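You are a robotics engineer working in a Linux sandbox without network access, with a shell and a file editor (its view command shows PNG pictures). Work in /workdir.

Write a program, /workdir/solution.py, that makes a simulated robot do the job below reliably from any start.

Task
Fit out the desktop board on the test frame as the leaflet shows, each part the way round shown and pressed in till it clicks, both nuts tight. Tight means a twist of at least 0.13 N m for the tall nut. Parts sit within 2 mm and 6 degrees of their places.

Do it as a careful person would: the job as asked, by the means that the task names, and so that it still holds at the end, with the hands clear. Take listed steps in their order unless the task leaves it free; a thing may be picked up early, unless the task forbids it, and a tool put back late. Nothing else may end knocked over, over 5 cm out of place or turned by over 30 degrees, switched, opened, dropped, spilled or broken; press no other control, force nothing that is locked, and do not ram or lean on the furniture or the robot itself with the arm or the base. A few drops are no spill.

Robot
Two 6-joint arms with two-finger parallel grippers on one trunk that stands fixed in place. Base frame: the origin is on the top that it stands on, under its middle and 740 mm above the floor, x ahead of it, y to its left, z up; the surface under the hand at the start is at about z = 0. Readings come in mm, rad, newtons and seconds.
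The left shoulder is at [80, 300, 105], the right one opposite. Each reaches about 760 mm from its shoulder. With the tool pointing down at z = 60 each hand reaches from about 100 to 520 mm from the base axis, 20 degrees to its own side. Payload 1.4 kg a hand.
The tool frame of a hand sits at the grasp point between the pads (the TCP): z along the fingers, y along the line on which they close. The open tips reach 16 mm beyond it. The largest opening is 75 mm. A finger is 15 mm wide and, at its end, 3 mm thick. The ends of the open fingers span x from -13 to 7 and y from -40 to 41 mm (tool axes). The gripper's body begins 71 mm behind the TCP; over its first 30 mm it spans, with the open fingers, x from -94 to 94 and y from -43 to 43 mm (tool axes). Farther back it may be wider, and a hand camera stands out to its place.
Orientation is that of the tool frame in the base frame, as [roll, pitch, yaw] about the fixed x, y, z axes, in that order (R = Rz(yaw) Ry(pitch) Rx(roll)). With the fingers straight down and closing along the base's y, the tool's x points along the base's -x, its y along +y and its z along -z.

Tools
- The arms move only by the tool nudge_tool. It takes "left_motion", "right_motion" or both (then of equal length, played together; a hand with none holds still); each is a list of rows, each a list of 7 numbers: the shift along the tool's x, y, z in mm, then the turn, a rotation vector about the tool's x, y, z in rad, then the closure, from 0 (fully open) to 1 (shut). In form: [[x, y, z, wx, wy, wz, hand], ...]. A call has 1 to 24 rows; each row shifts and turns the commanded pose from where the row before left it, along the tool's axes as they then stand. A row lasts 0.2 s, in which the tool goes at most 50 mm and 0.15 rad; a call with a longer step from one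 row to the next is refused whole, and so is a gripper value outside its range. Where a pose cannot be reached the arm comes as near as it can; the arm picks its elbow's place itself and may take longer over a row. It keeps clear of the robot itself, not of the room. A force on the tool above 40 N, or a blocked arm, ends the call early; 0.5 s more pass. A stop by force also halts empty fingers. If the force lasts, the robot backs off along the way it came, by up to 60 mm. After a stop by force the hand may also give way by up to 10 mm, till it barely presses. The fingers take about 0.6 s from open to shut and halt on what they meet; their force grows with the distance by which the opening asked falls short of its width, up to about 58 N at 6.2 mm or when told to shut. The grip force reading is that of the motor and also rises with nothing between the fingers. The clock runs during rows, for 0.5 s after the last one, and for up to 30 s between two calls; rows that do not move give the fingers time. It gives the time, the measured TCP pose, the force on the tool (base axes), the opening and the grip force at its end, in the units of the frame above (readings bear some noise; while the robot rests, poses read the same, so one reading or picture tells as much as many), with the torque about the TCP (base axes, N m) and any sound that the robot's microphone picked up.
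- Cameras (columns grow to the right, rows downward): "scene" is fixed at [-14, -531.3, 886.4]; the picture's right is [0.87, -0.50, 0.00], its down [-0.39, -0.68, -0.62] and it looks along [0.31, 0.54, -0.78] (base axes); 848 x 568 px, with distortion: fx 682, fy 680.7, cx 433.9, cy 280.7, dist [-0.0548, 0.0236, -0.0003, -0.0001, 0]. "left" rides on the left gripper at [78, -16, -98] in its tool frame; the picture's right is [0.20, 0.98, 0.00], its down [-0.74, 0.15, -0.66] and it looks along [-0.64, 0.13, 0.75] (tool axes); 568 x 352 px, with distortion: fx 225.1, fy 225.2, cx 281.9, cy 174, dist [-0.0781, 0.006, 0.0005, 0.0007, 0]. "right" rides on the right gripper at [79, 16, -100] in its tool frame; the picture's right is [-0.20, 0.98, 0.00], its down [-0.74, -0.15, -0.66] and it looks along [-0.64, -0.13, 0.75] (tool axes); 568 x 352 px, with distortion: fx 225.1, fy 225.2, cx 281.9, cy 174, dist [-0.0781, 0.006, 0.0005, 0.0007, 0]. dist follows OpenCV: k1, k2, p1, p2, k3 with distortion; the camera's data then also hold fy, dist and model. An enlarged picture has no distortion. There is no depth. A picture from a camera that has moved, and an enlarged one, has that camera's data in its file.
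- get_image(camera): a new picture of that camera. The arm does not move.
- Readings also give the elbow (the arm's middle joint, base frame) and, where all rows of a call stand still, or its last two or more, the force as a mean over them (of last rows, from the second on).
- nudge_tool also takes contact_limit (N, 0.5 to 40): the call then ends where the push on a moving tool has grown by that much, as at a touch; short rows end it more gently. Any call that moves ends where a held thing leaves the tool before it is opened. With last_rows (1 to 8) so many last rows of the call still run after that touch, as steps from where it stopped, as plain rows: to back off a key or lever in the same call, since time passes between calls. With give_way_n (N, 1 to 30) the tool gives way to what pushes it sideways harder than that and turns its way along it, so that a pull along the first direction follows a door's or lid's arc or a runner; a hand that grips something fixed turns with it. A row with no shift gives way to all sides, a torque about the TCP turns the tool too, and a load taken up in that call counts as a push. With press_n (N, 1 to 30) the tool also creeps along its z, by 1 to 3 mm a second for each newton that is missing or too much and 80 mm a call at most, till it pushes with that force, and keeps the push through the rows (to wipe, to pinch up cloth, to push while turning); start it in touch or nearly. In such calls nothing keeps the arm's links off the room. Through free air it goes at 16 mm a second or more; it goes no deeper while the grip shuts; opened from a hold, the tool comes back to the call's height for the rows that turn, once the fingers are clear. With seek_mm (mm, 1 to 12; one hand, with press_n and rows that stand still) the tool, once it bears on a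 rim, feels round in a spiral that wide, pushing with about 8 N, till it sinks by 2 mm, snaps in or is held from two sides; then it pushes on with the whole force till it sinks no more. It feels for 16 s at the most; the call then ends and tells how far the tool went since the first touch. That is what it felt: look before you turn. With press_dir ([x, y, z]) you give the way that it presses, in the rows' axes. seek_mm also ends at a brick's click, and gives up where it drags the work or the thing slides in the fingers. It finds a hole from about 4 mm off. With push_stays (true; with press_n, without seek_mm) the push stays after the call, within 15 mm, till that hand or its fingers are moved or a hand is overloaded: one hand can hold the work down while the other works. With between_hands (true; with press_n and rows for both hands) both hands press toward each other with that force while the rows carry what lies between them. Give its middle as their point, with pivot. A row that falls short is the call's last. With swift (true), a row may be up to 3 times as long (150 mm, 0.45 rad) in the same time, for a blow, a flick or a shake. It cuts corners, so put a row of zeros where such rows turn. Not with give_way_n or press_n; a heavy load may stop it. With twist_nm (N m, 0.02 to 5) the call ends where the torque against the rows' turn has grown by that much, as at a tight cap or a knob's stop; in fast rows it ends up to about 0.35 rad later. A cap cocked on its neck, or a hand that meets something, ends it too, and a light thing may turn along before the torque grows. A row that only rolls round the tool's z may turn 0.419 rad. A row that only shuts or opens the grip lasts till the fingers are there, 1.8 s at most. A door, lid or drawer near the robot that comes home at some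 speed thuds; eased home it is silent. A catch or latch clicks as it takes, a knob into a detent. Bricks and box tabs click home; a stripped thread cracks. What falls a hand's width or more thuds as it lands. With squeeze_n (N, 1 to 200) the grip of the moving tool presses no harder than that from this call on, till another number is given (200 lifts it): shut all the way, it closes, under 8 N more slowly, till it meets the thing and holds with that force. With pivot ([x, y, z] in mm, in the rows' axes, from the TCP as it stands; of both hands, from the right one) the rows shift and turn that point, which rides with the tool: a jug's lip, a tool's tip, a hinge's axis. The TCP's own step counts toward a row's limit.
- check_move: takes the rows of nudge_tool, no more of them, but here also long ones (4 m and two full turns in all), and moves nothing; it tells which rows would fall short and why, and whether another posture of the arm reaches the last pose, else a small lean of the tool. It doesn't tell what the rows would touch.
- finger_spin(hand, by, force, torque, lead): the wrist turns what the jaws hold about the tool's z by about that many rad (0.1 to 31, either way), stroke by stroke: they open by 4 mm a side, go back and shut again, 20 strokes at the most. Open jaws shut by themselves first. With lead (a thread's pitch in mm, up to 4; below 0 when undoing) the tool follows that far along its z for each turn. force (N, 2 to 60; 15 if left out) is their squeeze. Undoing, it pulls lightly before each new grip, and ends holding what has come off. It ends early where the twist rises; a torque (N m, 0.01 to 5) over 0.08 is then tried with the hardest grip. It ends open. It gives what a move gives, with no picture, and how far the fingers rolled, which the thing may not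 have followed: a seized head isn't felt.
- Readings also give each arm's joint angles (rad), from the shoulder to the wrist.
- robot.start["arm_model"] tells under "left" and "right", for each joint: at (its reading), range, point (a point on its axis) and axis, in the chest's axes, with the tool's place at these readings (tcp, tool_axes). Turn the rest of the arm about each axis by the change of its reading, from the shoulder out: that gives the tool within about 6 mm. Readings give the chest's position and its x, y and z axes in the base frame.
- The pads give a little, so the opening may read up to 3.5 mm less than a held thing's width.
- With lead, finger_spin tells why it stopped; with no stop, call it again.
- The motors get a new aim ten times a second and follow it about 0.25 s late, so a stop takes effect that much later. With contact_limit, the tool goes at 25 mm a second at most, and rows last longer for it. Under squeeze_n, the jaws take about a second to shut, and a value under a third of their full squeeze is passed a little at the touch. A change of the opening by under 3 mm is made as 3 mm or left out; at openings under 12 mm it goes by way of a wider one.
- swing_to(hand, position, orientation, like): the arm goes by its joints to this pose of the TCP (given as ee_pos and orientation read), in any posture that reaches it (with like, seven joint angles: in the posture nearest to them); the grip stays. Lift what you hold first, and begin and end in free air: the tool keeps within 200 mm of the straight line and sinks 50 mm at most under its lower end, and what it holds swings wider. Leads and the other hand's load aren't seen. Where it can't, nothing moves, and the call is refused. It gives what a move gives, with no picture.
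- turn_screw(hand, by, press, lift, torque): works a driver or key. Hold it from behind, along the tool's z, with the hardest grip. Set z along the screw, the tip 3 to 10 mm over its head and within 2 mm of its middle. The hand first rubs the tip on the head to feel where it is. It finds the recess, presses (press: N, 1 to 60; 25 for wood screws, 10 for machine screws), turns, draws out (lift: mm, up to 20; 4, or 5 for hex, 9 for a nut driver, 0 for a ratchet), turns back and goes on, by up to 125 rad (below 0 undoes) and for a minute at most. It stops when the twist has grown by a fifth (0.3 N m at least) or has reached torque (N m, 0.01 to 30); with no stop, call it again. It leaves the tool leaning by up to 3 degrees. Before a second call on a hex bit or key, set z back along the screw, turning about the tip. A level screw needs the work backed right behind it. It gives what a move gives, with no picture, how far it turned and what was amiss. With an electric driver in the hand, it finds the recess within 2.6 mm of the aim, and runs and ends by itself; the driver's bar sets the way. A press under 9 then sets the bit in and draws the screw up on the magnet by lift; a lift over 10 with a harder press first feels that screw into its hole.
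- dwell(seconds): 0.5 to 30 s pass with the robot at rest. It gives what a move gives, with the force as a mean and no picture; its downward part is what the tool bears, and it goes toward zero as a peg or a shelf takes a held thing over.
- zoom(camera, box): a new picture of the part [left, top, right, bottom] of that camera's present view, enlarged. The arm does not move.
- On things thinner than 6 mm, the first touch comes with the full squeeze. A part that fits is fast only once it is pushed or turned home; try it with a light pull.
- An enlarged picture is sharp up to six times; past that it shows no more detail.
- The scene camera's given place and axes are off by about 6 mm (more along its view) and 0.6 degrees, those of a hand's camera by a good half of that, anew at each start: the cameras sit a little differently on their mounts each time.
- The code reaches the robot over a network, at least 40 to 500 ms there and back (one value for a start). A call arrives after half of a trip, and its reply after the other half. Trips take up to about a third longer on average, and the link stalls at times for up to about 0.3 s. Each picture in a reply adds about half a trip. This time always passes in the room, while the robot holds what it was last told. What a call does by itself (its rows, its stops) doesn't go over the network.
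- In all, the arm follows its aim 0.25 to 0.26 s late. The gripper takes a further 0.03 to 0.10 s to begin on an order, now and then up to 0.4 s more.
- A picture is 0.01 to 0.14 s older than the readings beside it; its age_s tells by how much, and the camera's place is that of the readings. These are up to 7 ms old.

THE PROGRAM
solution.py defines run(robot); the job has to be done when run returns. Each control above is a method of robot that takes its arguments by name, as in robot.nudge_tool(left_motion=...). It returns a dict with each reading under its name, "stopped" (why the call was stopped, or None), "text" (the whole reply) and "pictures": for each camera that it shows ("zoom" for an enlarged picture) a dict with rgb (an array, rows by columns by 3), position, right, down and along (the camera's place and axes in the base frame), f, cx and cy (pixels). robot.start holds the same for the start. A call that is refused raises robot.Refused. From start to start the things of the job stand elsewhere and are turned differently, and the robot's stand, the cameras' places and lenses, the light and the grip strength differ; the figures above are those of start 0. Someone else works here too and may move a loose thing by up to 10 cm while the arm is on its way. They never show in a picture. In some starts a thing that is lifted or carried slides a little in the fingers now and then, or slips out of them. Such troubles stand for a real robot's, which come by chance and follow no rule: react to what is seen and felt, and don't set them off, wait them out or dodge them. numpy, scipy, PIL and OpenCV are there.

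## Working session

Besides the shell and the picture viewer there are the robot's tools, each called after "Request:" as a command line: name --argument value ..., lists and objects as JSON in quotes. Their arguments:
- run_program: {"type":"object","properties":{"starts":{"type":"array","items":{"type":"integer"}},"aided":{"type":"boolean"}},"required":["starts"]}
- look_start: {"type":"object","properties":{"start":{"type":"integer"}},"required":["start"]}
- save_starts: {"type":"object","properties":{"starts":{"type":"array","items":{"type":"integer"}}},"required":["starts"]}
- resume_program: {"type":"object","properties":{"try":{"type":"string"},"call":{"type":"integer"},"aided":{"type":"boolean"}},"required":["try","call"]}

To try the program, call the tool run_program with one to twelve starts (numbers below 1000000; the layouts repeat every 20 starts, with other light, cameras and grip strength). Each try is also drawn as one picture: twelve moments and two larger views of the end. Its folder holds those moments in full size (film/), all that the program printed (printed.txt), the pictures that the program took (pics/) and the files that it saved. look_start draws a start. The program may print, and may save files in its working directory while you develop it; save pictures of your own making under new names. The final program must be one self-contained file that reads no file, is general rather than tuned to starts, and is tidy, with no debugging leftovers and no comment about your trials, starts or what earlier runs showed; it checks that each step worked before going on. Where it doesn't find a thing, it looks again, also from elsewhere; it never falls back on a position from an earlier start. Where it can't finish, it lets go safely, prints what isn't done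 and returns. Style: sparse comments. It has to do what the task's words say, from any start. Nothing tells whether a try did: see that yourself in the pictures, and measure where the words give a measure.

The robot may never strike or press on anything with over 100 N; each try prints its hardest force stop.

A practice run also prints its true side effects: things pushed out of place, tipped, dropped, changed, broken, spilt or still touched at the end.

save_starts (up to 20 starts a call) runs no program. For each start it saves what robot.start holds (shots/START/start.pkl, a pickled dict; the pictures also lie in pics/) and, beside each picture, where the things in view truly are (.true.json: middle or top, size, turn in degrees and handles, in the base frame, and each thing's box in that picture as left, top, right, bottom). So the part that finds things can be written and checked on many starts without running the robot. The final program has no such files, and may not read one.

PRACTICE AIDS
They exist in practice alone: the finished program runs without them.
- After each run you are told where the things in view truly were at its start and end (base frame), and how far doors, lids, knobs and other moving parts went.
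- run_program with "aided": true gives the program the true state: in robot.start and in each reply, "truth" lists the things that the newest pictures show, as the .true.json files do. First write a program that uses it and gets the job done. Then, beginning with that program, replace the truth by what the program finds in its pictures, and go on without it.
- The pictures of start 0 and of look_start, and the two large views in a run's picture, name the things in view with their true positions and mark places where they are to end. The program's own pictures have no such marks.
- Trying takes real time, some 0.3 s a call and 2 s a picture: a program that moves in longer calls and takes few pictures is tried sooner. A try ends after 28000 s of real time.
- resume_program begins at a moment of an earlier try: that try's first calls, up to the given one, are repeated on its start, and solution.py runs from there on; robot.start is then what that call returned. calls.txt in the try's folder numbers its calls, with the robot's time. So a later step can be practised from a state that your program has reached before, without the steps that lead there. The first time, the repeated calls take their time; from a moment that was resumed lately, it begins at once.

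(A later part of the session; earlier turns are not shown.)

```bash
cd /workdir; cat src/i_plan.py src/j_handle.py
```

```text
# ---------------------------------------------------------------- planning grips

STANDOFF, LIFT, HANDOVER = 28.0, 30.0, 1.6


@lru_cache(maxsize=None)
def clears_part(arm, part, grip, slack):
    """Whether a hand that opens by slack touches the part with its pads only."""
    hand = hand_model(arm.side, round(grip.width + 1), slack=slack)
    return hand.distance(app(inv(grip.G), part.shape.cloud(2.5)), 1) > 0.1


@lru_cache(maxsize=None)
def middle_grips(arm, part):
    """A sample of the grips in which a hand may hold a part between two handovers, with their costs."""
    grips = (part.grips[k] for k in np.random.default_rng(2).permutation(len(part.grips)))
    return [(grip.cost, grip) for grip in itertools.islice((g for g in grips if clears_part(arm, part, g, 12.0)), 150)]


def hands_apart(arm, grip, other):
    """The room between two hands on one part."""
    M, rooms = inv(grip.G) @ other.G, []
    for side, a, b, T in (arm.side, grip, other, M), (-arm.side, other, grip, inv(M)):
        hand = hand_model(side, round(a.width), slack=12.0)
        rooms.append(hand.distance(app(T, hand_cloud(-side, b.width)), 8))
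        if rooms[-1] < 1.5:
            break
    return min(rooms)


class Planner(Surveyor):
    """Chooses grips: one to pick a part up, one to fit it, and handovers between them."""

    def access(self, arm, part, T, grip, scene):
        """The cost of a grip on a part at T, and how wide to open for it."""
        tool = T @ grip.G
        q = arm.joints(np.array([tool, tool @ shift(0, 0, -STANDOFF), shift(0, 0, LIFT) @ tool]))
        cost, best = grip.cost + np.mean(strain(q)), (np.inf, None)
        cost += sum(2 * np.exp(-np.sum((gap(tool, T) / np.array([20, 0.5])) ** 2)) for T in self.mishaps)
        if np.isfinite(cost) and Posture(arm, q[0], grip.width).room(scene, 2) > 0:
            for slack, extra in (16.0, 0), (10.0, 0.15), (6.0, 0.5):
                opening = min(grip.width + slack, OPEN)
                if cost + extra < best[0] and clears_part(arm, part, grip.plain, slack):
                    room = Posture(arm, q[0], opening).room(scene, 4)
                    if room > 0:
                        best = min(best, (cost + extra + 0.9 / (room + 0.5) - 0.2, opening))
        return best

    def options(self, arm, part, T, grips, fitting, most):
        """Costs of the grips that an arm can have on a part at T, the cheapest first."""
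        if not grips:
            return []
        scene, tools = self.scene(part), T @ np.array([grip.G for grip in grips])
        lean = np.arccos(np.clip(-tools[:, 2, 2], -1, 1))
        penalty = np.where(lean < part.lean, 4 * lean ** 2, np.inf) if fitting else lean ** 2
        rough = np.nan_to_num(penalty + strain(arm.joints(tools)) + [grip.cost for grip in grips], nan=np.inf,
                              posinf=np.inf)
        found = []
        for k in np.argsort(rough):
            if len(found) == most or rough[k] == np.inf:
                break
            cost = self.access(arm, part, T, grips[k], scene)[0]
            if cost < np.inf:
                found.append((cost + penalty[k], grips[k]))
        return sorted(found, key=lambda option: option[0])

    def meeting(self, arm, part, grip, other):
        """The part's pose in which it can pass from the arm's grip to the other arm's, or None."""
        chance = np.random.default_rng(1)
        T = arm.base @ pose(Rotation.random(6000, chance).as_matrix(),
                            chance.uniform([140, -110, 130], [300, 110, 260], (6000, 3))) @ shift(-part.shape.centre)
        back = shift(0, 0, -STANDOFF - 10)
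        q = [hand.joints(T @ g.G @ move) for move in (HERE, back) for hand, g in ((arm, grip), (arm.other, other))]
        cost = sum(map(strain, q)) / 2 + 0.1 * sum(np.sum((j[:, 4:] - [PI / 2, 0]) ** 2, 1) for j in q[:2])
        cost = np.nan_to_num(cost + (T[:, 2, 3] - 100) / 400, nan=np.inf, posinf=np.inf)
        scene = self.scene(part)
        for k in np.argsort(cost)[:60]:
            if cost[k] < np.inf:
                a, b = Posture(arm, q[0][k], grip.width), Posture(arm.other, q[1][k], other.width + 16)
                if (min(a.cloud[:, 2].min(), b.cloud[:, 2].min()) > 45 and a.links_apart(b) > 5
                        and min(a.room(scene, 25), b.room(scene, 25)) >= 25):
                    return T[k]
        return None

    def relay(self, part, hands, layers, bound):
        """The cheapest way through layers of (cost, grip), one for each hand in turn; handovers are tested lazily."""
        grips = [[grip for _, grip in layer] for layer in layers]
        costs = [np.array([cost for cost, _ in layer]) for layer in layers]
        axes = [np.array([grip.G[:3, 2] for grip in layer]) for layer in grips]
        steps, tested = [np.where(a @ b.T < 0.55, HANDOVER, np.inf) for a, b in zip(axes, axes[1:])], set()
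        for _ in range(4000):
            totals = [costs[0]]
            for cost, matrix in zip(costs[1:], steps):
                totals.append(np.min(totals[-1][:, None] + matrix, 0) + cost)
            way = [totals[-1].argmin()]
            if totals[-1][way[0]] >= bound:
                break
            for total, matrix in zip(totals[-2::-1], steps[::-1]):
                way.insert(0, np.argmin(total + matrix[:, way[0]]))
            tests = [(stage, k, way[k], way[k + 1]) for stage in (0, 1) for k in range(len(steps))]
            stage, k, i, j = test = next((test for test in tests if test not in tested), (None,) * 4)
            if stage is None:
                return totals[-1].min(), [(hand, layer[i]) for hand, layer, i in zip(hands, grips, way)]
            tested.add(test)
            if stage == 0:
                room = hands_apart(hands[k], grips[k][i], grips[k + 1][j])
                steps[k][i, j] += 2 / room - 0.25 if room >= 1.5 else np.inf
            elif self.meeting(hands[k], part, grips[k][i], grips[k + 1][j]) is None:
                steps[k][i, j] = np.inf
        return np.inf, None

    def plan(self, part):
        """The cheapest chain of (arm, grip) from where the part is to its seat, or None."""
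        ends, starts, plans = {}, {}, [(np.inf, None)]
        for arm in self.arms:
            fitting = [grip for grip in part.grips if grip.fits]
            found = self.options(arm, part, part.above(part.drop), fitting, True, 72 // part.turns)
            ends[arm] = [(cost, grip.moved(S @ grip.G)) for cost, grip in found for S in part.twins]
            if part.holder is None:
                starts[arm] = self.options(arm, part, part.T, part.grips, False, 100)
                costs = {grip: cost - grip.cost for cost, grip in ends[arm]}
                direct = [(cost + costs[grip], grip)
                          for cost, grip in self.options(arm, part, part.T, list(costs), False, 40)]
            else:
                starts[arm] = [(0.0, part.grip)] * (part.holder is arm)
                direct = [(cost - 1, part.grip) for cost, _ in self.endings(part)] * (part.holder is arm)
            plans += [(cost, [(arm, grip)]) for cost, grip in direct]
        best = min(plans, key=lambda plan: plan[0])
        for count, arm in itertools.product((1, 2, 3), self.arms):
            hands = [arm, arm.other] * 2
            if starts[arm] and ends[hands[count]] and count * HANDOVER + 0.3 < best[0]:
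                layers = [starts[arm], *(middle_grips(hand, part) for hand in hands[1:count]), ends[hands[count]]]
                best = min(best, self.relay(part, hands, layers, best[0] - 0.3), key=lambda plan: plan[0])
        self.cost = best[0]
        return best[1]

    def endings(self, part):
        """The ways to seat a part as it is held: their costs, and its grip as seen from the seat."""
        grips = [part.grip.moved(S @ part.grip.G) for S in part.twins if part.grip.fits]
        return self.options(part.holder, part, part.above(part.drop), grips, True, 24)

    def lodgings(self, arm, part, grip):
        """Poses in which a hand can lay a part down on a free place of the mat, the handiest first."""
        R = rz(np.arange(12) * PI / 6)[:, None, None] @ np.array(part.rests)[:, None] @ part.twins[:, :3, :3]
        R = R.reshape(-1, 3, 3)
        R = R[np.argsort(R[:, 2] @ grip.G[:3, 2], kind="stable")[:48]]
        P = (part.outline(HERE) - part.shape.centre) @ np.swapaxes(R, 1, 2)
        places = plane((-130, -350), (111, 351), 20, MAT_Z).reshape(-1, 1, 3)
        T = pose(R, places - R @ part.shape.centre - P[..., 2].min(1)[:, None] * EZ).reshape(-1, 4, 4)
        others = np.vstack([app(pose_, shape.cloud(6)) for shape, pose_ in self.loose(part) + [(HOLDERS, HERE)]])
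        room = cKDTree(others[:, :2]).query((places[:, None] + P)[..., :2], distance_upper_bound=25)[0].min(-1).ravel()
        tools = T @ grip.G
        cost = (strain(arm.joints(tools)) + 2 * tools[:, 2, 2] - np.minimum(room, 25) / 10
                + np.hypot(T[:, 0, 3] + 20, abs(T[:, 1, 3]) - 230) / 150)
        cost = np.where((room > 7) & (abs(T[:, 1, 3]) > 140) & np.isfinite(cost), cost, np.inf)
        scene = self.scene(part)
        return (T[k] for k in np.argsort(cost)[:150]
                if cost[k] < np.inf and self.access(arm, part, T[k], grip, scene)[1])


# ---------------------------------------------------------------- handling parts

def widen(spread, move, turn):
    return np.linalg.cholesky(spread @ spread.T + np.diag(np.repeat([move, turn], 3) ** 2))


def settled(part, T):
    """A lying part's pose, moved to where it touches the bench if it nearly does."""
    room = clearance(app(T, part.shape.cloud(2.5)), [(FIXTURES, HERE), (TABLE, HERE)], 5)
    return shift(0, 0, -room) @ T if abs(room) < 4 and ground(*T[:2, 3]) < 0 else T


def slides(part):
    """Poses that a held part may have after sliding between the pads."""
    pads = part.holder.tool @ shift(0, 0, 10)
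    return [pads @ pose(ry(turn), move) @ inv(pads) @ part.now
            for turn in (0, 0.2, -0.2, 0.5, -0.5) for move in (0 * EZ, 6 * EZ, -5 * EZ, 6 * EX, -6 * EX)][1:]


class Handler(Planner):
    """Picks parts up, passes them between the hands and lays them down, by sight."""

    def around(self, part):
        return [(TABLE, HERE)] + self.loose(part)

    def nearer_arm(self, p):
        return self.left if app(inv(self.left.base), p)[1] > 0 else self.right

    def aim(self, arm, part, points, cost):
        """Takes the arm's camera to where it sees the points well."""
        near = max(140.0, 1.3 * norm(np.ptp(points, axis=0)))
        self.visit(arm, points, near + np.array([0, 50, 110, 190]), cost, [part])

    def inspect(self, part):
        """Fits a part that is not held to two close pictures from different sides."""
        arm = self.nearer_arm(part.T[:3, 3])
        self.park(arm.other)
        views, points, first = [], part.outline(), np.zeros(3)
        for _ in range(2):
            self.aim(arm, part, points, lambda ways, q: 6 * (ways[:, 2] - 0.8) ** 2 + 3 * (ways @ first - 0.45) ** 2)
            views.append(self.shoot(arm, points, 18))
            first = unit(views[-1].C[:3, 3] - points.mean(0))
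        return max((try_pose(part.shape, part.T @ pose(rz(roll)), views, self.around(part), blur, 0.3)
                    for roll in part.rolls for blur in (2.5, 5)), key=lambda fit: fit.quality)

    def sight(self, part, arms, points, spares, blur, anchor=True):
        """Fits a part and the cameras to new pictures, and corrects the arms' places by that."""
        holder, views = part.holder, []
        for arm in arms:
            views += [self.shoot(arm, P, spare, arm) for P, spare in zip(points, spares)]
        for view in views:
            view.doubt = np.diag(np.repeat([0.4 + 0.6 * blur, 0.002 + 0.003 * blur], 3))

        def fit_from(T, spread, blur):
            return Fit(part.shape, T, spread, views, self.around(part), blur, anchor, holder, 0.2)

        fits = [fit_from(part.now @ pose(rz(roll)), part.spread, blur) for roll in (part.rolls if holder else [0])]
        fit = max(fits, key=lambda fit: fit.edges + 0.03 * (fit is fits[0]))
        if holder and fit.edges < 0.6:
            other = max((fit_from(T, widen(part.spread, 2, 0.06), 2.5) for T in slides(part)), key=lambda f: f.edges)
            fit = other if other.edges > fit.edges + 0.06 else fit
        fit.good = fit.edges > 0.45 and fit.colours > 0.25
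        if fit.good:
            for arm, move in {view.arm: C @ inv(view.rough) for view, C in zip(views, fit.cameras)}.items():
                arm.fix = rigid(move @ arm.fix)
            part.T, part.spread = rigid(fit.T), widen(fit.spread, 0.1, 0.003)
            if holder:
                part.in_hand = inv(holder.tool) @ part.T
                part.grip = part.grip.moved(inv(part.in_hand))
        return fit

    def close_on(self, arm, part, grip):
        """Takes an open hand from its standoff to the grip, by sight, and shuts it: gently, then hard."""
        for back in 12, 0:
            if not self.sight(part, [arm] + [part.holder] * bool(part.holder), [part.outline()], [10],
                              2.5 if back else 1, part.holder is None).good:
                raise Trouble(f"the {part.name} is not where it was")
            self.line(arm, part.T @ grip.G @ shift(0, 0, -back), 4 if back else 2)
        for squeeze in 9, 200:
            if self.jaws(arm, 0, squeeze_n=squeeze)["stopped"] or arm.opening > grip.width + 3.5:
                raise Trouble(f"the fingers do not shut on the {part.name}")
        if arm.opening < grip.least - 4:
            raise Trouble(f"the {part.name} is not between the fingers")

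    def take_up(self, arm, part, grip):
        if part.holder:
            part.holder.load = None
        pads = inv(arm.tool) @ part.T @ grip.G
        pads = turned(pads, swing(pads[:3, 1], EY), app(pads, 8 * EZ))
        pads[1, 3] = 0
        arm.load, part.holder, part.in_hand, part.grip = part, arm, pads @ inv(grip.G), grip
        part.spread = widen(part.spread, 1.0, 0.04)

    def check_hold(self, part):
        """Measures how a part sits in the hand, with the other hand's camera too if need be."""
        arm = part.holder
        if self.sight(part, [arm], [part.outline()], [10], 2, False).good:
            return
        own = unit((arm.tool @ arm.eye)[:3, 3] - part.now[:3, 3])
        self.aim(arm.other, part, part.outline(), lambda ways, q: 3 * (ways @ own) ** 2)
        if not self.sight(part, self.arms, [part.outline()], [25], 3, False).good:
            if arm.opening > 1:
                self.lay_down(part)
            else:
                self.release(arm)
            part.lost = True
            raise Trouble(f"the {part.name} is not seen in the hand")

    def grasp(self, part, arm, grip):
        opening = self.access(arm, part, part.T, grip, self.scene(part))[1]
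        self.park(arm.other)
        self.jaws(arm, opening)
        self.mishaps.append(part.T @ grip.G)
        self.travel(arm, arm.joints(part.T @ grip.G @ shift(0, 0, -STANDOFF)))
        self.close_on(arm, part, grip)
        self.take_up(arm, part, grip)

    def pick(self, part, arm, grip):
        self.grasp(part, arm, grip)
        self.line(arm, shift(0, 0, LIFT) @ arm.tool, 6)
        self.check_hold(part)
        self.mishaps.pop()

    def hand_over(self, part, grip):
        giver, taker = part.holder, part.holder.other
        T = self.meeting(giver, part, part.grip, grip)
        if T is None:
            raise Trouble(f"the hands find no place to pass the {part.name}")
        self.park(taker)
        self.travel(giver, giver.joints(T @ part.grip.G))
        part.T = part.now
        self.jaws(taker, min(grip.width + 12, OPEN))
        self.travel(taker, taker.joints(part.T @ grip.G @ shift(0, 0, -STANDOFF - 10)))
        self.close_on(taker, part, grip)
        self.take_up(taker, part, grip)
        self.jaws(giver, min(giver.opening + 14, OPEN))
        self.line(giver, giver.tool @ shift(0, 0, -STANDOFF - 10), 10)
        self.check_hold(part)

    def let_go(self, part):
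        arm = part.holder
        opening = self.access(arm, part, shift(0, 0, 1) @ part.now, part.grip, self.scene(part))[1]
        self.release(arm)
        self.jaws(arm, opening or min(part.grip.width + 7, OPEN))
        self.line(arm, arm.tool @ shift(0, 0, -STANDOFF), 8)

    def lay_down(self, part):
        """Puts a held part on the mat, if possible where a way to its seat starts."""
        arm, T = part.holder, None
        places = list(itertools.islice(self.lodgings(arm, part, part.grip), 5))
        if not places:
            raise Trouble(f"there is no place to lay the {part.name}")
        for part.T in places:
            part.holder = None
            T, part.holder = T if T is not None or self.plan(part) is None else part.T, arm
        T = places[0] if T is None else T
        self.park(arm.other)
        self.travel(arm, arm.joints(shift(0, 0, LIFT) @ T @ part.grip.G))
        self.line(arm, shift(0, 0, 1.5) @ T @ part.grip.G, 3)
        self.let_go(part)
```

```bash
cd /workdir; cat src/k_fit.py src/l_job.py; cat dev/hooks.py dev/proxy.py dev/lg.py dev/exp6.py dev/build.py
```

```text
# ---------------------------------------------------------------- fitting parts

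PITCH, STROKE, TIGHT = 0.7, 0.143, 0.25


class Fitter(Handler):
    """Brings held parts into their sockets, presses them home and tightens the nuts."""
    eyes = ()

    @staticmethod
    def foot(part):
        """Points around the part's foot, from its socket's rim up to where it hovers."""
        P = part.shape.cloud(part.shape.radius / 3)
        P = P[P[:, 2] < 9] * [1, 1, 0]
        return np.vstack([app(part.above(height), P) for height in (part.entry, part.entry + 10)])

    def watch(self, part, blur=1.2):
        """Measures a part at its socket."""
        part.spread = widen(part.spread, 0.3 * blur, 0.008 * blur)
        points = [np.vstack([part.outline(), self.foot(part)]), self.foot(part)]
        if not any(self.sight(part, self.eyes, points, [30, 5], b).good for b in (blur, 4)):
            raise Trouble(f"the {part.name} is not seen at its socket")
        return part.offset()

    def second_eye(self, arm, part):
        """Brings the other hand's camera to where it sees the socket from another side."""
        own, self.eyes = unit((arm.tool @ arm.eye)[:3, 3] - part.seat[:3, 3]), [arm]
        with suppress(Trouble):
            self.aim(arm.other, part, self.foot(part),
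                     lambda ways, q: 3 * (ways @ own) ** 2 + 3 * (ways[:, 2] - 0.45) ** 2)
            self.eyes = self.arms

    def hover(self, part):
        """Carries the part over its socket."""
        arm, grip = part.holder, self.endings(part)[0][1]
        part.grip, part.in_hand = grip, inv(grip.G)
        part.spread = widen(np.zeros((6, 6)), 0.8, 0.025)
        self.park(arm.other)
        self.travel(arm, arm.joints(part.above(part.entry + 24) @ grip.G))
        self.check_hold(part)
        self.line(arm, part.above(part.entry + 7) @ part.grip.G, 3)
        part.spread = widen(part.spread, 0.8, 0.02)
        self.second_eye(arm, part)

    def steer(self, part, height):
        """Lines a held part up with its socket, at a height over its seat."""
        arm = part.holder
        for k in range(8):
            aside, above, lean = self.watch(part, 1.2 if k else 2.5)
            if aside < 0.55 + 0.1 * k and lean < 0.02 + 0.003 * k and abs(above - height) < 2.5:
                return
            T = part.above(height) @ part.grip.G
            if k and aside < 2.5:
                T[:2, 3] -= 0.45 * (part.seat - part.T)[:2, 3]
            self.descend(arm, T)
        raise Trouble(f"the {part.name} does not line up with its socket")

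    def insert(self, part):
        arm = part.holder
        for _ in range(4):
            self.steer(part, part.entry + 3)
            if part.drop:
                self.line(arm, shift(0, 0, part.drop - part.offset()[1]) @ arm.tool, 1)
            else:
                self.press(arm, 6, 6 + int(part.entry / 2))
            aside, above, _ = self.watch(part, 2.5)
            if part.entered() or part.drop and aside < 1 and above < part.entry + 0.6:
                return
            self.line(arm, shift(0, 0, max(part.entry + 6 - above, 4)) @ arm.tool, 2)
        raise Trouble(f"the {part.name} does not enter its socket")

    def push(self, part, arm, most):
        """Presses ever harder till the part clicks, and takes the push off again."""
        clicks = self.clicks
        for force in 14, 22, 30:
            if force <= most and self.clicks == clicks:
                self.press(arm, force, 8)
        for _ in range(int(most - 30)):
            if self.clicks > clicks or norm(arm.force) > 37:
                break
            self.line(arm, shift(0, 0, -1.5) @ arm.tool, 0.6)
        part.clicked |= self.clicks > clicks
        self.press(arm, 1, 6)

    def regrip(self, part, grips):
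        """Takes hold of a part that stands in its socket, and sets it upright."""
        options = [(cost, arm, grip) for arm in self.arms
                   for cost, grip in self.options(arm, part, part.T, grips, True, 4)]
        if not options:
            raise Trouble(f"no hand can take hold of the {part.name}")
        _, arm, grip = min(options, key=lambda option: option[0])
        self.grasp(part, arm, grip)
        self.mishaps.pop()
        self.second_eye(arm, part)
        if self.watch(part)[2] > 0.03:
            self.line(arm, turned(arm.tool, swing(part.T[:3, 2], EZ), part.T[:3, 3]), 1)
        return arm

    def fingertips(self, part, spot):
        """The arm and the pose for pressing on a spot with shut fingers."""
        leans = [rx(a) @ ry(b) for a, b in itertools.product(np.arange(-4, 5) * 0.13, repeat=2)]
        R = (np.array(leans)[:, None] @ rz(np.arange(12) * PI / 6) @ ry(PI)).reshape(-1, 3, 3)
        T = pose(R, spot) @ shift(-0.7, 0, -TIP)
        q = np.array([arm.joints(T) for arm in self.arms])
        cost = np.nan_to_num(8 * (1 - R[:, 2, 2] ** 2) + strain(q) + 0.1 * abs(q[..., 5]), nan=np.inf, posinf=np.inf)
        for k in np.argsort(cost, None)[:200]:
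            i, j = divmod(k, len(T))
            if cost[i, j] < np.inf and Posture(self.arms[i], q[i, j], 0).room(self.scene(part), 3) > 2:
                return self.arms[i], T[j]
        raise Trouble(f"no fingertip can press the {part.name}")

    def poke(self, part, most):
        """Presses on the middle of a part's top."""
        spot = part.shape.high[2] * EZ
        arm, T = self.fingertips(part, app(part.T, spot))
        self.park(arm.other)
        self.jaws(arm, 0)
        self.travel(arm, arm.joints(shift(0, 0, 20) @ T))
        self.eyes = [arm]
        for height in 8, 1:
            self.watch(part, 2)
            self.line(arm, pose(T[:3, :3], app(part.T, spot) + height * EZ) @ shift(-0.7, 0, -TIP), 2)
        self.push(part, arm, most)
        self.line(arm, shift(0, 0, 30) @ arm.tool, 6)
        self.second_eye(arm, part)

    def sweep(self, part):
        """An arm, and the tool's poses in a nut's frame for the longest clockwise stroke it can make."""
        G = pose(rz(-STROKE * np.arange(44)) @ ry(PI), 33 * EZ) @ shift(1, 0, -TIP)
        scene, costs = self.scene(part), []
        for arm in self.arms:
            costs.append([strain(q) if np.isfinite(strain(q)) and Posture(arm, q, 28).room(scene, 2) > 1 else np.inf
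                          for q in arm.joints(part.seat @ G)])
        for length in 25, 19, 13, 8:
            strokes = (np.arange(len(G))[:, None] + np.arange(length)) % len(G)
            total = np.array(costs)[:, strokes].sum(-1)
            i, k = np.unravel_index(total.argmin(), total.shape)
            if total[i, k] < np.inf:
                return self.arms[i], G[strokes[k]]
        raise Trouble("no hand can turn the nut")

    def tighten(self, part):
        """Runs a nut down stroke by stroke, till it twice withstands a firm twist."""
        arm, G = self.sweep(part)
        self.park(arm.other)
        self.jaws(arm, 28)
        self.travel(arm, arm.joints(shift(0, 0, STANDOFF) @ part.above(part.offset()[1]) @ G[0]))
        self.eyes, stops = [arm], 0
        self.line(arm, part.above(self.watch(part, 2.5)[1] + 10) @ G[0], 4)
        for _ in range(700 // len(G)):
            height = self.watch(part, 1.5)[1]
            if stops == 2 or not part.entered():
                break
            self.line(arm, part.above(height) @ G[0], 2)
            self.jaws(arm, 0, squeeze_n=200 if height < 1.1 else 15)
            if not 13 < arm.opening < 20:
                raise Trouble("the nut is not between the fingers")
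            poses = [part.above(height - 0.3 - PITCH * STROKE * k / (2 * PI)) @ T for k, T in enumerate(G)]
            stopped = "torque" in str(self.follow(arm, poses[1:], twist_nm=TIGHT)["stopped"])
            reached = int(np.argmin([gap(arm.tool, T)[1] for T in poses]))
            stops = stops + 1 if stopped and height < 1.1 and (not stops or reached * STROKE < 1.2) else int(stopped and stops > 0)
            self.jaws(arm, 28)
            self.follow(arm, [shift(0, 0, min(1 + k, 4)) @ T for k, T in enumerate(poses[reached::-1][:24])])
        self.line(arm, shift(0, 0, STANDOFF) @ arm.tool, 6)
        if stops < 2 or height > 1.1:
            raise Trouble("the nut does not come tight")


# ---------------------------------------------------------------- the job

ATTEMPTS = 8
BENCH_AREA, WIDE_AREA = np.array([(-240, -460), (160, 460)]), np.array([(-290, -540), (210, 540)])
WIDE_LOOKS = ((-190, 0, 280, (0.2, 0.2, 1), 0), (90, 120, 280, (-0.3, 0, 1), 0), (70, 330, 280, (-0.3, 0, 1), 0),
              (-60, 480, 280, (0, 0, 1), 0), (-210, 170, 260, (0.3, 0, 1), 0))


class Job(Fitter):
    """Finds the parts and fits them in the leaflet's order."""

    def __init__(self, robot):
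        super().__init__(robot)
        self.things = [kind() for kind in KINDS]
        for k, part in enumerate(self.things):
            part.seat = shift(part.seats[KINDS[:k].count(type(part))])

    def spot(self, parts, views, area, on_board):
        """Notes the likeliest places of parts that the views show, the big ones first."""
        relief = Relief(views, *area)
        allowed = np.float32(on_board | (ground(relief.P[..., 0], relief.P[..., 1]) < 0))
        for part in parts:
            part.T = None
        for part in sorted(parts, key=lambda part: -np.prod(part.shape.high - part.shape.low)):
            part.guesses = []
            for fit in search(part, relief, self.around(part), allowed):
                if fit.quality > 0.25 and all(np.any(gap(fit.T, T) > np.array([8, 0.5])) for T in part.guesses):
                    part.guesses.append(fit.T)
            part.T, *part.guesses = part.guesses[:4] or [None]
            part.lost = False

    def look_near(self, part, p):
        """Searches around the place where a part was last."""
        arm = self.nearer_arm(p)
        self.park(arm.other)
        looks = [(p[0] + 45 * u, -arm.side * p[1] + 45 * v, 260, (0.25 * u, 0.25 * v, 1), 0.6 * u * v) for u, v in CORNERS]
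        area = np.clip(p[:2] + [[-170], [170]], *WIDE_AREA)
        self.spot([part], self.survey(arm, looks), area, True)

    def look_everywhere(self):
        views = []
        for arm in self.arms:
            self.park(arm.other)
            views += self.survey(arm, BOARD_LOOKS + AREA_LOOKS + WIDE_LOOKS)
        self.spot([part for part in self.things if not (part.done or part.holder)], views, WIDE_AREA, True)

    def confirm(self, part):
        """Looks closely at the part's likeliest places, till it is seen at one."""
        best = 0.0, None, None
        for T in [part.T] * (part.T is not None and not part.lost) + part.guesses:
            if clearance(app(T, part.shape.centre)[None], self.loose(part), 1) > -1:
                part.T, part.lost = T, False
                with suppress(Trouble):
                    fit = self.inspect(part)
                    best = max(best, (fit.quality, fit.T, fit.spread), key=lambda found: found[0])
                    if fit.quality > 0.52:
                        break
        part.guesses, part.lost = [], best[0] < 0.42
        if not part.lost:
            part.T, part.spread = settled(part, rigid(best[1])), best[2]
        return not part.lost

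    def locate(self, part):
        last = part.T
        if not self.confirm(part) and last is not None:
            self.look_near(part, last[:3, 3])
        elif not part.lost:
            return
        if not self.confirm(part):
            self.look_everywhere()
            if not self.confirm(part):
                raise Trouble(f"the {part.name} is not to be found")

    def neighbours(self, part):
        """The loose parts that lie on a part, and those that lie near it."""
        P, others = app(part.T, part.shape.cloud(part.shape.radius / 6)), []
        for other in self.things:
            if other.T is not None and not (other is part or other.done or other.lost):
                others.append((clearance(P, [(other.shape, other.T)], 40), other))
        near = [other for room, other in sorted(others, key=lambda other: other[0]) if room < 40]
        above = pose(DOWN, P.mean(0) + 2000 * EZ)
        return [o for o in near if self.hidden(above, P, [(o.shape, o.T)], -1e4 * np.eye(3)) > 0.06], near

    def move_aside(self, part):
        """Lays a part somewhere handier, if any grip on it is to be had."""
        options = [(cost, arm, grip) for arm in self.arms
                   for cost, grip in self.options(arm, part, part.T, part.grips, False, 8)]
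        for _, arm, grip in sorted(options, key=lambda option: option[0]):
            if next(self.lodgings(arm, part, grip), None) is not None:
                self.pick(part, arm, grip)
                self.lay_down(part)
                return True
        return False

    def fetch(self, part):
        """Picks a part up; what is in the way of that is moved first."""
        for _ in range(4):
            over, near = self.neighbours(part)
            chain = None if over else self.plan(part)
            if chain:
                return self.pick(part, *chain[0])
            if over or not self.move_aside(part):
                if not any(self.confirm(other) and self.move_aside(other) for other in over + near):
                    break
            self.locate(part)
        raise Trouble(f"no hand can pick the {part.name} up")

    def bring(self, part):
        """Passes a held part on till it is held for fitting, and sets it into its socket."""
        for _ in range(6):
            chain = self.plan(part)
            if not chain or len(chain) == 1:
                break
            self.hand_over(part, chain[1][1])
        if not chain or len(chain) > 1:
            self.lay_down(part)
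            raise Trouble(f"the {part.name} has to be gripped anew")
        self.hover(part)
        self.insert(part)
        if not (part.drop or isinstance(part, Nut)):
            self.push(part, part.holder, 14 if isinstance(part, Memory) else 30)
        self.let_go(part)

    def is_home(self, part):
        aside, above, lean = self.watch(part, 2.5)
        if not part.entered():
            raise Trouble(f"the {part.name} is not in its socket")
        return above < 0.9 and lean < 0.05 and (part.clicked or not part.snaps)

    def finish(self, part):
        if isinstance(part, Nut):
            return self.tighten(part)
        if part.drop:
            self.is_home(part)
            self.poke(part, 30)
        holds = part.holds or [[grip for grip in part.grips if grip.fits]]
        for most, grips in itertools.product((30, 40, 40), holds):
            if self.is_home(part):
                return
            if part.snaps:
                self.push(part, self.regrip(part, grips), most)
                self.let_go(part)
            else:
                self.poke(part, 22)
        if not self.is_home(part):
            raise Trouble(f"the {part.name} does not go home")

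    def withdraw(self):
        """Frees the arms after a mishap: an empty hand opens a little and backs out, a full one lifts."""
        for arm in sorted(self.arms, key=lambda arm: bool(arm.load)):
            with suppress(Trouble):
                if arm.load:
                    arm.load.T = arm.load.now
                    if arm.load.clicked and arm.load.entered():
                        self.let_go(arm.load)
                    elif self.posture(arm).cloud[:, 2].min() < 25:
                        self.line(arm, shift(0, 0, LIFT) @ arm.tool, 6)
                    continue
                if arm.closure == 1:
                    self.jaws(arm, min(arm.opening + 10, OPEN))
                posture = self.posture(arm)
                if min(posture.room(self.scene(), 15), posture.apart(self.posture(arm.other), 15)) < 15:
                    self.line(arm, arm.tool @ shift(0, 0, -STANDOFF), 6)

    def attempt(self, part):
        for arm in self.arms:
            if arm.load:
                self.check_hold(arm.load)
            if arm.load not in (None, part):
                self.lay_down(arm.load)
        if not part.holder:
            self.locate(part)
            if part.entered():
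                self.eyes = [self.nearer_arm(part.T[:3, 3])]
                self.second_eye(self.eyes[0], part)
            else:
                part.clicked = False
                self.fetch(part)
        if part.holder:
            self.bring(part)
        self.finish(part)

    def fit(self, part):
        if isinstance(part, Fan):
            cooler = next(thing for thing in self.things if isinstance(thing, Cooler))
            part.seat = shift(*cooler.T[:2, 3], part.seat[2, 3])
        for _ in range(ATTEMPTS):
            try:
                self.attempt(part)
                part.done = True
                return
            except (Trouble, np.linalg.LinAlgError) as trouble:
                print(f"{part.name}: {trouble}")
                self.withdraw()
        raise Trouble(f"the {part.name} could not be fitted")

    def work(self):
        self.spot(self.things, self.calibrate(), BENCH_AREA, False)
        for part in self.things:
            self.fit(part)

    def clear_hands(self):
        self.withdraw()
        for arm in self.arms:
            with suppress(Trouble):
                if arm.load:
                    self.lay_down(arm.load)
        for arm in self.arms * 2:
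            with suppress(Trouble):
                self.park(arm)


def run(robot):
    job = Job(robot)
    try:
        job.work()
    except Trouble as trouble:
        print(f"Stopped: {trouble}.")
    job.clear_hands()
    undone = [part.name for part in job.things if not part.done]
    print("Not done: " + ", ".join(undone) + "." if undone else "The board is fitted out.")
from dbg import *
import os,traceback,builtins
LOG=None; ROBOT=None; NPIC=[0]
def log(*a):
    print(f'[{ROBOT.n} {ROBOT.t:.0f}s]',*a,file=LOG,flush=True)
def f1(v,n=1): return '('+' '.join(f'{x:.{n}f}' for x in v)+')'
def crop(v,shape,T,scene,text=None,size=(426,264),which=(0,1)):
    w=copy.copy(v); s=size[0]/v.size[0]
    w.rgb=cv2.resize(v.rgb,size,interpolation=cv2.INTER_AREA); w.f=v.f*s; w.c=(v.c+.5)*s-.5; w.size=np.array(size,float)
    return draw(w,[(shape,T),(FIXTURES,HERE)]+scene+v.hidden_by(),1,which,text)
def keep(fit,part):
    V=[dict(n=v.n,C=v.C,rough=v.rough,gain=v.arm.gain,stand=v.arm.name if v.stand is v.arm else v.n,side=v.arm.side,own=(v.op,v.own[0][1]),other=(v.op2,v.others[0][1])) for v in fit.views]
    names={id(t.shape):type(t).__name__ for t in RIG.things}
    pickle.dump(dict(n=ROBOT.n,part=type(part).__name__,T=fit.T,views=V,scene=[(names[id(s)],T) for s,T in fit.scene if id(s) in names],held=part.holder and part.holder.name,e=fit.edges,a=fit.anchored),FITS); FITS.flush()
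def save_fit(fit,tag):
    os.makedirs('fits',exist_ok=True)
    mont([crop(v,fit.shape,fit.T,fit.scene,f'{tag} e{fit.edges:.2f} a{fit.anchored:.2f}' if k==0 else None) for k,v in enumerate(fit.views)],f'fits/{ROBOT.n:04d}_{tag}.jpg',len(fit.views),1,['']*9)
def install(robot,pics=True):
    global LOG,ROBOT,FITS
    FITS=open('fits.pkl','wb')
    def snap(v,dt,self,arm,*a,**k):
        global RIG
        RIG=self; v.n=ROBOT.n; v.op=arm.opening; v.op2=arm.other.opening
    wrap(Rig,'snap',snap)
    ROBOT=robot; LOG=open('log.txt','w')
    def sight(fit,dt,self,part,arms,*a,**k):
        s=f'  sight e{fit.edges:.2f} a{fit.anchored:.2f} c{fit.colours:.2f}'
        if part.seat is not None and gap(fit.T,part.seat)[0]<40: s+=' seat'+f1(tw(inv(part.seat)@fit.T))
        if part.holder: s+=' tip'+f1(app(part.grip.G,[-1,0,TIP]))+' z'+f1(part.grip.G[:3,2],2)
        for arm in arms: s+=f' {arm.name[0]}fix'+f1(arm.tool[:3,3]-(inv(arm.fix)@arm.tool)[:3,3])
        log(s,f'{dt:.1f}s')
        keep(fit,part)
        if pics: save_fit(fit,part.name[:4])
    wrap(Handler,'sight',sight)
    def insp(fit,dt,self,part):
        log(f'inspect {part.name} e{fit.edges:.2f} c{fit.colours:.2f} at',f1(fit.T[:3,3]),'z',f1(fit.T[:3,2],2),f'{dt:.1f}s')
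        keep(fit,part)
        if pics: save_fit(fit,'i'+part.name[:4])
    wrap(Handler,'inspect',insp)
    def gs(g): return 'tip'+f1(app(g.G,[-1,0,TIP]),0)+' z'+f1(g.G[:3,2],1)+f' w{g.width}'
    wrap(Planner,'plan',lambda pl,dt,self,part:log('plan',part.name,f'{self.cost:.1f}',pl and [a.name[0]+' '+gs(g) for a,g in pl],f'{dt:.1f}s'))
    def call(rep,dt,self,control,**k):
        if control in('zoom','get_image'): return
        h='left' if 'left_motion' in k or k.get('hand')=='left' else 'right'; arm=getattr(self,h)
        opts={a:b for a,b in k.items() if 'motion' not in a and a not in('press_dir','pivot')}; rows=k.get(h+'_motion')
        extra={a:b for a,b in rep.items() if not a.startswith(('left','right','chest')) and a not in('t','text','pictures','stopped','truth') and not a.startswith('stop')}
        grip=rows and not np.any(np.array(rows)[:,:6])
        if opts or rep['stopped'] or extra or grip: log(f'  {h[0]} {control[:6]} {len(rows or [])} {opts} tip',f1(app(arm.tool,[0,0,TIP])),'F',f1(arm.force,0),f'open {arm.opening:.1f}',(rep['stopped'] or '')[:75],extra or '')
    wrap(Rig,'call',call)
def checkpoint(r):
    os.makedirs('cp',exist_ok=True); robot=r.robot; r.robot=None
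    pickle.dump(r,open(f'cp/{ROBOT.n:04d}.pkl','wb')); r.robot=robot; log('CP')
def restore(robot,path):
    r=pickle.load(open(path,'rb')); r.robot=Log(robot); install(r.robot)
    for a in r.arms: a.take(robot.start)
    for p in r.things: p.shape=Shape(type(p).solids,p.shiny)
    return r
import pickle,cv2,numpy as np,time,glob,copy
class Log:
    """wraps robot, logs every call"""
    def __init__(s,r):
        s.r=r; s.start=r.start; s.Refused=r.Refused; s.f=open('calls.pkl','wb'); s.n=0; s.t=0; s.put(('start',{},r.start))
    def put(s,rec):
        rep=dict(rec[2])
        if rep.get('pictures'): rep['pictures']={k:{**p,'rgb':cv2.imencode('.png',p['rgb'])[1]} for k,p in rep['pictures'].items()}
        pickle.dump((rec[0],rec[1],rep),s.f); s.f.flush()
    def __getattr__(s,name):
        def f(**k):
            try: rep=getattr(s.r,name)(**k)
            except s.Refused as e: s.put((name,k,{'refused':str(e)})); raise
            s.n+=1; s.t=rep.get('t',s.t); s.put((name,k,rep)); return rep
        return f
def records(path):
    if not path.endswith('.pkl'): path=glob.glob(f'/workdir/runs/{int(path):03d}_*/calls.pkl')[0]
    f=open(path,'rb'); out=[]
    while True:
        try: out.append(pickle.load(f))
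        except EOFError: return out
def dec(rep):
    rep=dict(rep)
    if rep.get('pictures'): rep['pictures']={k:{**p,'rgb':cv2.imdecode(p['rgb'],1)} for k,p in rep['pictures'].items()}
    return rep
class End(BaseException): pass
class Replay:
    class Refused(Exception): pass
    def __init__(s,run,upto=None):
        s.R=records(str(run))[:upto]; s.start=dec(s.R[0][2]); s.n=0; s.t=0
    def __getattr__(s,name):
        def f(**k):
            s.n+=1
            if s.n>=len(s.R): raise End('log ends')
            n,a,rep=s.R[s.n]
            if n!=name: raise End(f'diverged at {s.n}: {name} vs {n}')
            if 'refused' in rep: raise s.Refused(rep['refused'])
            s.t=rep.get('t',s.t); return dec(rep)
        return f
class Hybrid:
    """replays a log up to a call, then goes live"""
    def __init__(s,robot,path,upto):
        s.old=Replay(path); s.live=Log(robot); s.upto=upto; s.start=s.old.start; s.Refused=robot.Refused; s.old.Refused=robot.Refused
    n=property(lambda s:s.old.n+s.live.n); t=property(lambda s:s.live.t or s.old.t)
    def __getattr__(s,name): return getattr(s.old if s.old.n<s.upto else s.live,name)
import sys,glob,re
# lg.py RUN from to [maxcols]: compact log
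d=glob.glob(f'/workdir/runs/{sys.argv[1]}')[0]; a=int(sys.argv[2]) if len(sys.argv)>2 else 0; b=int(sys.argv[3]) if len(sys.argv)>3 else 1e9
full=len(sys.argv)>4; n=0; last=None
for l in open(d+'/log.txt'):
    m=re.match(r'\[(\d+) (\d+)s\]\s*(.*)',l)
    if m: n=int(m[1]); t=m[3]
    else: t=l.rstrip()
    if not a<=n<=b or t=='CP' and not full: continue
    if not full:
        if re.match(r'[lr] nudge_ 1 \{\} .*open [\d.]+\s*$',t): t=t[0]+' jaws '+t.split('open ')[1].strip()
        t=re.sub(r' [\d.]+s$','',t); t=re.sub(r' tip\([^)]*\) z\([^)]*\)','',t) if 'seat' in t else t; t=re.sub(r' [lr]fix\([^)]*\)','',t)
        t=t.replace('sight ','').replace("{'press_n': ",'P').replace('nudge_ ','')
    short=len(t)<28 or t.startswith('e0') and 'seat' not in t
    if short and not full: print((' | ' if last else f'\n{n} ')+t[:14 if t.startswith('e0') else 99].replace(' a0.00',''),end='')
    else: print(f'\n{n} '+t[:260],end='')
    last=short
print()
import sys,os; sys.path.insert(0,'/workdir/dev')
from hooks import *
import hooks
def tq(r,arm,rep):
    tau=np.array(rep[arm.name+'_ft_torque']); R=arm.reading[:3,:3]; t=R.T@tau
    return f'tz {t[2]:.2f} q6 {arm.q[5]:.3f} gf {rep[arm.name+"_gripper_force"]} {rep.get("heard") or ""} {(rep["stopped"] or "")[:90]}'
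def run(robot):
    r=restore(robot,'/workdir/runs/017_start0/cp/0263.pkl'); p=r.things[2]; arm=p.holder
    r.eyes=[arm]; p.T=p.seat; arm.load=p.holder=None; arm.closure=1-28/75; arm.fix=HERE
    def at(yaw,h=0): return p.above(h+32)@pose(rz(-yaw)@ry(PI))@shift(1,0,-TIP)
    def yaw(): return -np.arctan2(-arm.tool[1,0],-arm.tool[0,0])
    for stroke in range(3):
        r.follow(arm,[at(y,1) for y in np.arange(yaw(),-2.3,-.14)])
        for k in range(2): r.watch(p,2); r.line(arm,at(-2.3,1),2)
        rep=r.jaws(arm,0,squeeze_n=200); out=['shut '+tq(r,arm,rep)]; y=yaw()
        for n in range(11):
            rep=r.follow(arm,[at(y+.25*n+.05*k,1) for k in range(1,6)]); out.append(tq(r,arm,rep))
            if rep.get('heard') or rep['stopped']: break
        log('T',' | '.join(o.replace('tz ','').replace(' q6 ','@').split(' gf')[0] for o in out),rep.get('heard'),rep['stopped'])
        r.jaws(arm,28)
        if rep.get('heard'): break
import glob,sys
def source(upto='z'):
    return ''.join(open(f).read() for f in sorted(glob.glob('/workdir/src/[a-z]_*.py')) if f.split('/')[-1][0]<=upto)
if __name__=='__main__':
    s=source(); open('/workdir/dev/sol.py','w').write(s)
    if len(sys.argv)>1 and sys.argv[1]=='final': open('/workdir/solution.py','w').write(s)
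```

```bash
cd /workdir; cat dev/dbg.py dev/fv.py dev/fv2.py dev/ed.py dev/pl.py dev/det.py dev/fake.py; cat solution.py; ls runs; df -h /workdir | tail -1; du -sh runs; free -m; nproc
```

```text
import sys,time; sys.path.insert(0,'/workdir/dev')
import sol
from sol import *
from proxy import *
from mont import mont
np.set_printoptions(precision=2,suppress=True,linewidth=170)
def draw(view,scene,scale=1,which=None,text=None):
    im=cv2.resize(np.ascontiguousarray((np.clip(view.rgb[...,::-1],0,1)*255).astype(np.uint8)),None,fx=scale,fy=scale,interpolation=cv2.INTER_CUBIC)
    for k in (range(len(scene)) if which is None else which):
        e=Edges(view,[scene[k]]+scene[:k]+scene[k+1:],spacing=4/scale,most=4000)
        for u in e.uv: cv2.circle(im,tuple(np.round(((u+.5)*scale-.5)).astype(int)),0,(255,0,255) if k%2==0 else (0,255,255),-1)
    if text: cv2.putText(im,text,(3,im.shape[0]-6),0,.5,(0,0,0),3); cv2.putText(im,text,(3,im.shape[0]-6),0,.5,(0,255,255),1)
    return im
def tw(T): v=twist(T); return np.r_[v[:3],np.degrees(v[3:])]
def wrap(owner,name,after):
    f=getattr(owner,name)
    def g(*a,**k):
        t=time.process_time(); r=f(*a,**k); after(r,time.process_time()-t,*a,**k); return r
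    setattr(owner,name,g)
def plot(panels,W=1300,H=170,out='/tmp/a.png'):
    """panels: list of list of (x,y,line)"""
    ims=[]; cols=[(200,60,0),(0,100,240),(0,160,0),(160,0,160)]
    for P in panels:
        im=np.full((H,W,3),255,np.uint8); X=np.concatenate([p[0] for p in P]); Y=np.concatenate([p[1] for p in P])
        for (x,y,line),c in zip(P,cols):
            uv=np.int32(np.c_[50+(np.array(x)-X.min())/np.ptp(X)*(W-60),H-8-(np.array(y)-Y.min())/max(np.ptp(Y),1e-9)*(H-16)])
            if line: cv2.polylines(im,[uv],False,c,1,cv2.LINE_AA)
            for u in uv: cv2.circle(im,tuple(map(int,u)),2,c,-1)
        for v,y in((Y.max(),14),(Y.min(),H-4)): cv2.putText(im,f'{v:.2f}',(0,y),0,.4,(0,0,0))
        im[-1]=0; ims.append(im)
    cv2.imwrite(out,np.vstack(ims))
import sys,glob; sys.path.insert(0,'/workdir/dev')
from mont import *
import os
if os.path.exists('/tmp/a.png'): os.remove('/tmp/a.png')
d=glob.glob(f'/workdir/runs/{sys.argv[1]}*')[0]; tiles=[]
for n in sys.argv[3:]:
    n,*k=n.split(':')
    for f in sorted(glob.glob(f'{d}/fits/{int(n):04d}_*')):
        im=cv2.imread(f); T=[im[:,x:x+426] for x in range(0,im.shape[1],426)]
        tiles+=[(t,f'{n}:{i}') for i,t in enumerate(T) if not k or str(i) in k[0]]
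mont([t for t,_ in tiles],'/tmp/a.png',int(sys.argv[2]),1,[l for _,l in tiles])
import sys,glob; sys.path.insert(0,'/workdir/dev')
from refit import *
# fv2.py cols run:call:tiles ... full-res overlays with the present models
tiles=[]
for a in sys.argv[2:]:
    run,n,*k=a.split(':'); d=glob.glob(f'/workdir/runs/{run}')[0]; rec=[r for r in fits(d) if r['n']==int(n)][0]; R=records(d+'/calls.pkl')
    S=[(TABLE,HERE)]+[(SHAPES[q],T) for q,T in rec['scene']]
    for i,v in enumerate(views_of(rec,R)):
        if not k or str(i) in k[0]: tiles.append(crop(v,SHAPES[rec['part']],rec['T'],S,f'{run[4:]}:{n}:{i}',size=(568,351)))
mont(tiles,'/tmp/a.png',int(sys.argv[1]),1,['']*99)
def sub(f,a,b,n=1):
    f='/workdir/'+f; s=open(f).read(); assert s.count(a)==n,(f,a,s.count(a)); open(f,'w').write(s.replace(a,b))
import sys; sys.path.insert(0,'/workdir/dev')
from det import *
def gs(g): 
    p=app(g.G,[-1,0,TIP]); return f"tip{np.round(p).astype(int)} z{np.round(g.G[:3,2],1)} w{g.width}".replace('  ',' ').replace('[ ','[').replace(' 0. ',' 0 ')
def world(n):
    V,L,R=survey(n); r=Planner.__new__(Planner); r.left,r.right=r.arms=L,R; r.chance=np.random.default_rng(0)
    r.things=[K() for K in KINDS]
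    for p,T in zip(r.things,pickle.load(open(f'/workdir/dev/det/{n}.pkl','rb'))): p.T=T
    for p in r.things:
        for _ in range(2): p.T=shift(0,0,-clearance(app(p.T,p.shape.cloud(2.5)),[(FIXTURES,HERE),(TABLE,HERE)],6))@p.T
    for k,p in enumerate(r.things): p.seat=shift(p.seats[sum(type(o) is type(p) for o in r.things[:k])])
    return r
if __name__=='__main__':
  for n in sys.argv[1:]:
    r=world(int(n)); out=[]; t0=time.time()
    for p in r.things:
        t=time.time(); pl=r.plan(p)
        if len(sys.argv)==2: print(p.name,f'{r.cost:.2f} {time.time()-t:.1f}s',pl and [a.name[0]+' '+gs(g) for a,g in pl])
        out.append(f"{p.name[:3]} "+(''.join(a.name[0] for a,g in pl)+f"{r.cost:.1f}/{np.degrees(angle(pl[-1][1].G[:3,2],-EZ)):.0f}" if pl else 'NONE'))
        p.T=p.seat
    print(n,f'{time.time()-t0:.0f}s',' '.join(out),flush=True)
import sys,glob,json; sys.path.insert(0,'/workdir/dev')
from dbg import *
def survey(n):
    f=sorted(glob.glob(f'/workdir/runs/*_start{n}/survey.pkl'))[-1]
    V,L,R=pickle.load(open(f,'rb'))
    for v in V: v.rgb=v.rgb.astype(np.float32)
    return V,L,R
def truth(n):
    T={}
    for f in glob.glob(f'/workdir/shots/{n}/pics/*.true.json'):
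        for th in json.load(open(f))['things']: T[th['name'],tuple(th['centre'])]=th
    B=[np.array(c)+[70,315,0] for (m,c) in T if 'boot' in m] or [np.array(c)+[95,-175,0] for (m,c) in T if 'processor' in m]; B=B[0]; B[2]=29.5
    return [(m,np.array(c)-B,th) for (m,c),th in T.items()]
KEY={'processor':'processor','cooler':'finned','nut':'nut','fan':'fan','memory stick':'memory','power module':'power','boot stick':'boot','beeper':'beeper','graphics card':'graphics','test card':'test card'}
def detect(n,verbose=True):
    V,L,R=survey(n); TR=truth(n); t=time.time()
    rel=Relief(V,(-240,-460),(160,460)); P=rel.P
    allowed=np.float32((abs(P[...,0])>100)|(abs(P[...,1])>118))
    parts=[K() for K in KINDS]; scene=[(TABLE,HERE)]; out=[]
    for p in sorted(parts,key=lambda p:-np.prod(p.shape.high-p.shape.low)):
        F=search(p,rel,scene,allowed); f=F[0]; p.T=f.T; p.fit=f; scene=scene+[(p.shape,p.T)]
        c=app(f.T,p.shape.centre); tr=[(norm(c-x),th) for m,x,th in TR if KEY[p.name] in m]
        d,th=min(tr,key=lambda a:a[0]) if tr else (-1,{'tilt':-1})
        tilt=np.degrees(angle(f.T[:3,2],EZ))
        other=[g for g in F if gap(g.T@shift(p.shape.centre),f.T@shift(p.shape.centre))[0]>12]
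        bad=d>7 or abs(tilt-th['tilt'])>12
        if bad or verbose or p.name in('nut','beeper'): out.append(f"{p.name[:4]}{'!' if bad else ''} {f.quality:.2f}/{other[0].quality if other else 0:.2f}"+(f"(d{d:.0f} t{tilt:.0f}/{th['tilt']} e{f.edges:.2f} c{f.colours:.2f})" if bad or verbose else ''))
    print(n,f'{time.time()-t:.0f}s',' '.join(out),flush=True)
    pickle.dump([p.T for p in parts],open(f'/workdir/dev/det/{n}.pkl','wb'))
    return parts,V,rel
if __name__=='__main__':
    for n in sys.argv[1:]: detect(int(n),len(sys.argv)<3)
import sys; sys.path.insert(0,'/workdir/dev')
from dbg import *
class Fake:
    class Refused(Exception): pass
    def __init__(s,n): s.start=pickle.load(open(f'/workdir/shots/{n}/start.pkl','rb')); s.st=dict(s.start); s.t=0
    def nudge_tool(s,**k):
        for h,sd in(('left',-1),('right',1)):
            if h+'_motion' in k:
                T=pose(Rotation.from_euler('xyz',s.st[h+'_orientation']).as_matrix(),s.st[h+'_ee_pos'])
                for r in k[h+'_motion']:
                    assert norm(r[:3])<=50 and norm(r[3:6])<=.15,r
                    T=T@step(np.array(r[:6])); s.t+=.2
                s.t+=.8; s.st[h+'_opening']=75*(1-r[6]); s.st[h+'_ee_pos']=T[:3,3]; s.st[h+'_orientation']=Rotation.from_matrix(T[:3,:3]).as_euler('xyz'); s.st[h+'_joint angles']=np.insert(inverse(sd,T),2,0)
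        return dict(s.st)
if __name__=='__main__':
  f=Fake(1); r=Surveyor(f); r.park(r.right); print(r.right.reading[:3,3])
  for a in r.arms:
    r.look_down(a,0,0,400,(-.25,.1,1),0); print(a.q,(a.tool@a.eye)[:3,3],a.tool[:3,3])
    for b in r.arms: b.rough_base=shift(-355,100,TABLE_Z)
    for l in BOARD_LOOKS+AREA_LOOKS:
        t=time.time(); r.look_down(a,*l); print(l,a.q,(a.tool@a.eye)[:3,3].round(),a.tool[:3,3].round(),round(f.t),round(time.time()-t,2))
    r.park(a)
import sys; sys.path.insert(0,"/workdir/dev")
from exp6 import run
002_start0
003_start0
004_start0
005_start0
006_start0
007_start0
007_start1
007_start2
008_start11
008_start12
008_start16
008_start17
008_start19
008_start3
008_start5
008_start7
008_start8
008_start9
009_start10
009_start13
009_start14
009_start15
009_start18
009_start4
009_start6
009_start7
009_start9
010_start0
011_start0
011_start1
011_start2
012_start0
013_start0
013_start1
013_start2
014_start1
015_start1
016_start1
017_start0
017_start1
017_start10
017_start13
017_start17
017_start4
018_start0
019_start0
020_start0
021_start0
/dev/vda        252G  3.9G   78G   5% /
2.3G	runs
               total        used        free      shared  buff/cache   available
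Mem:            3984         302        3759          13          93        3682
Swap:              0           0           0
2
```

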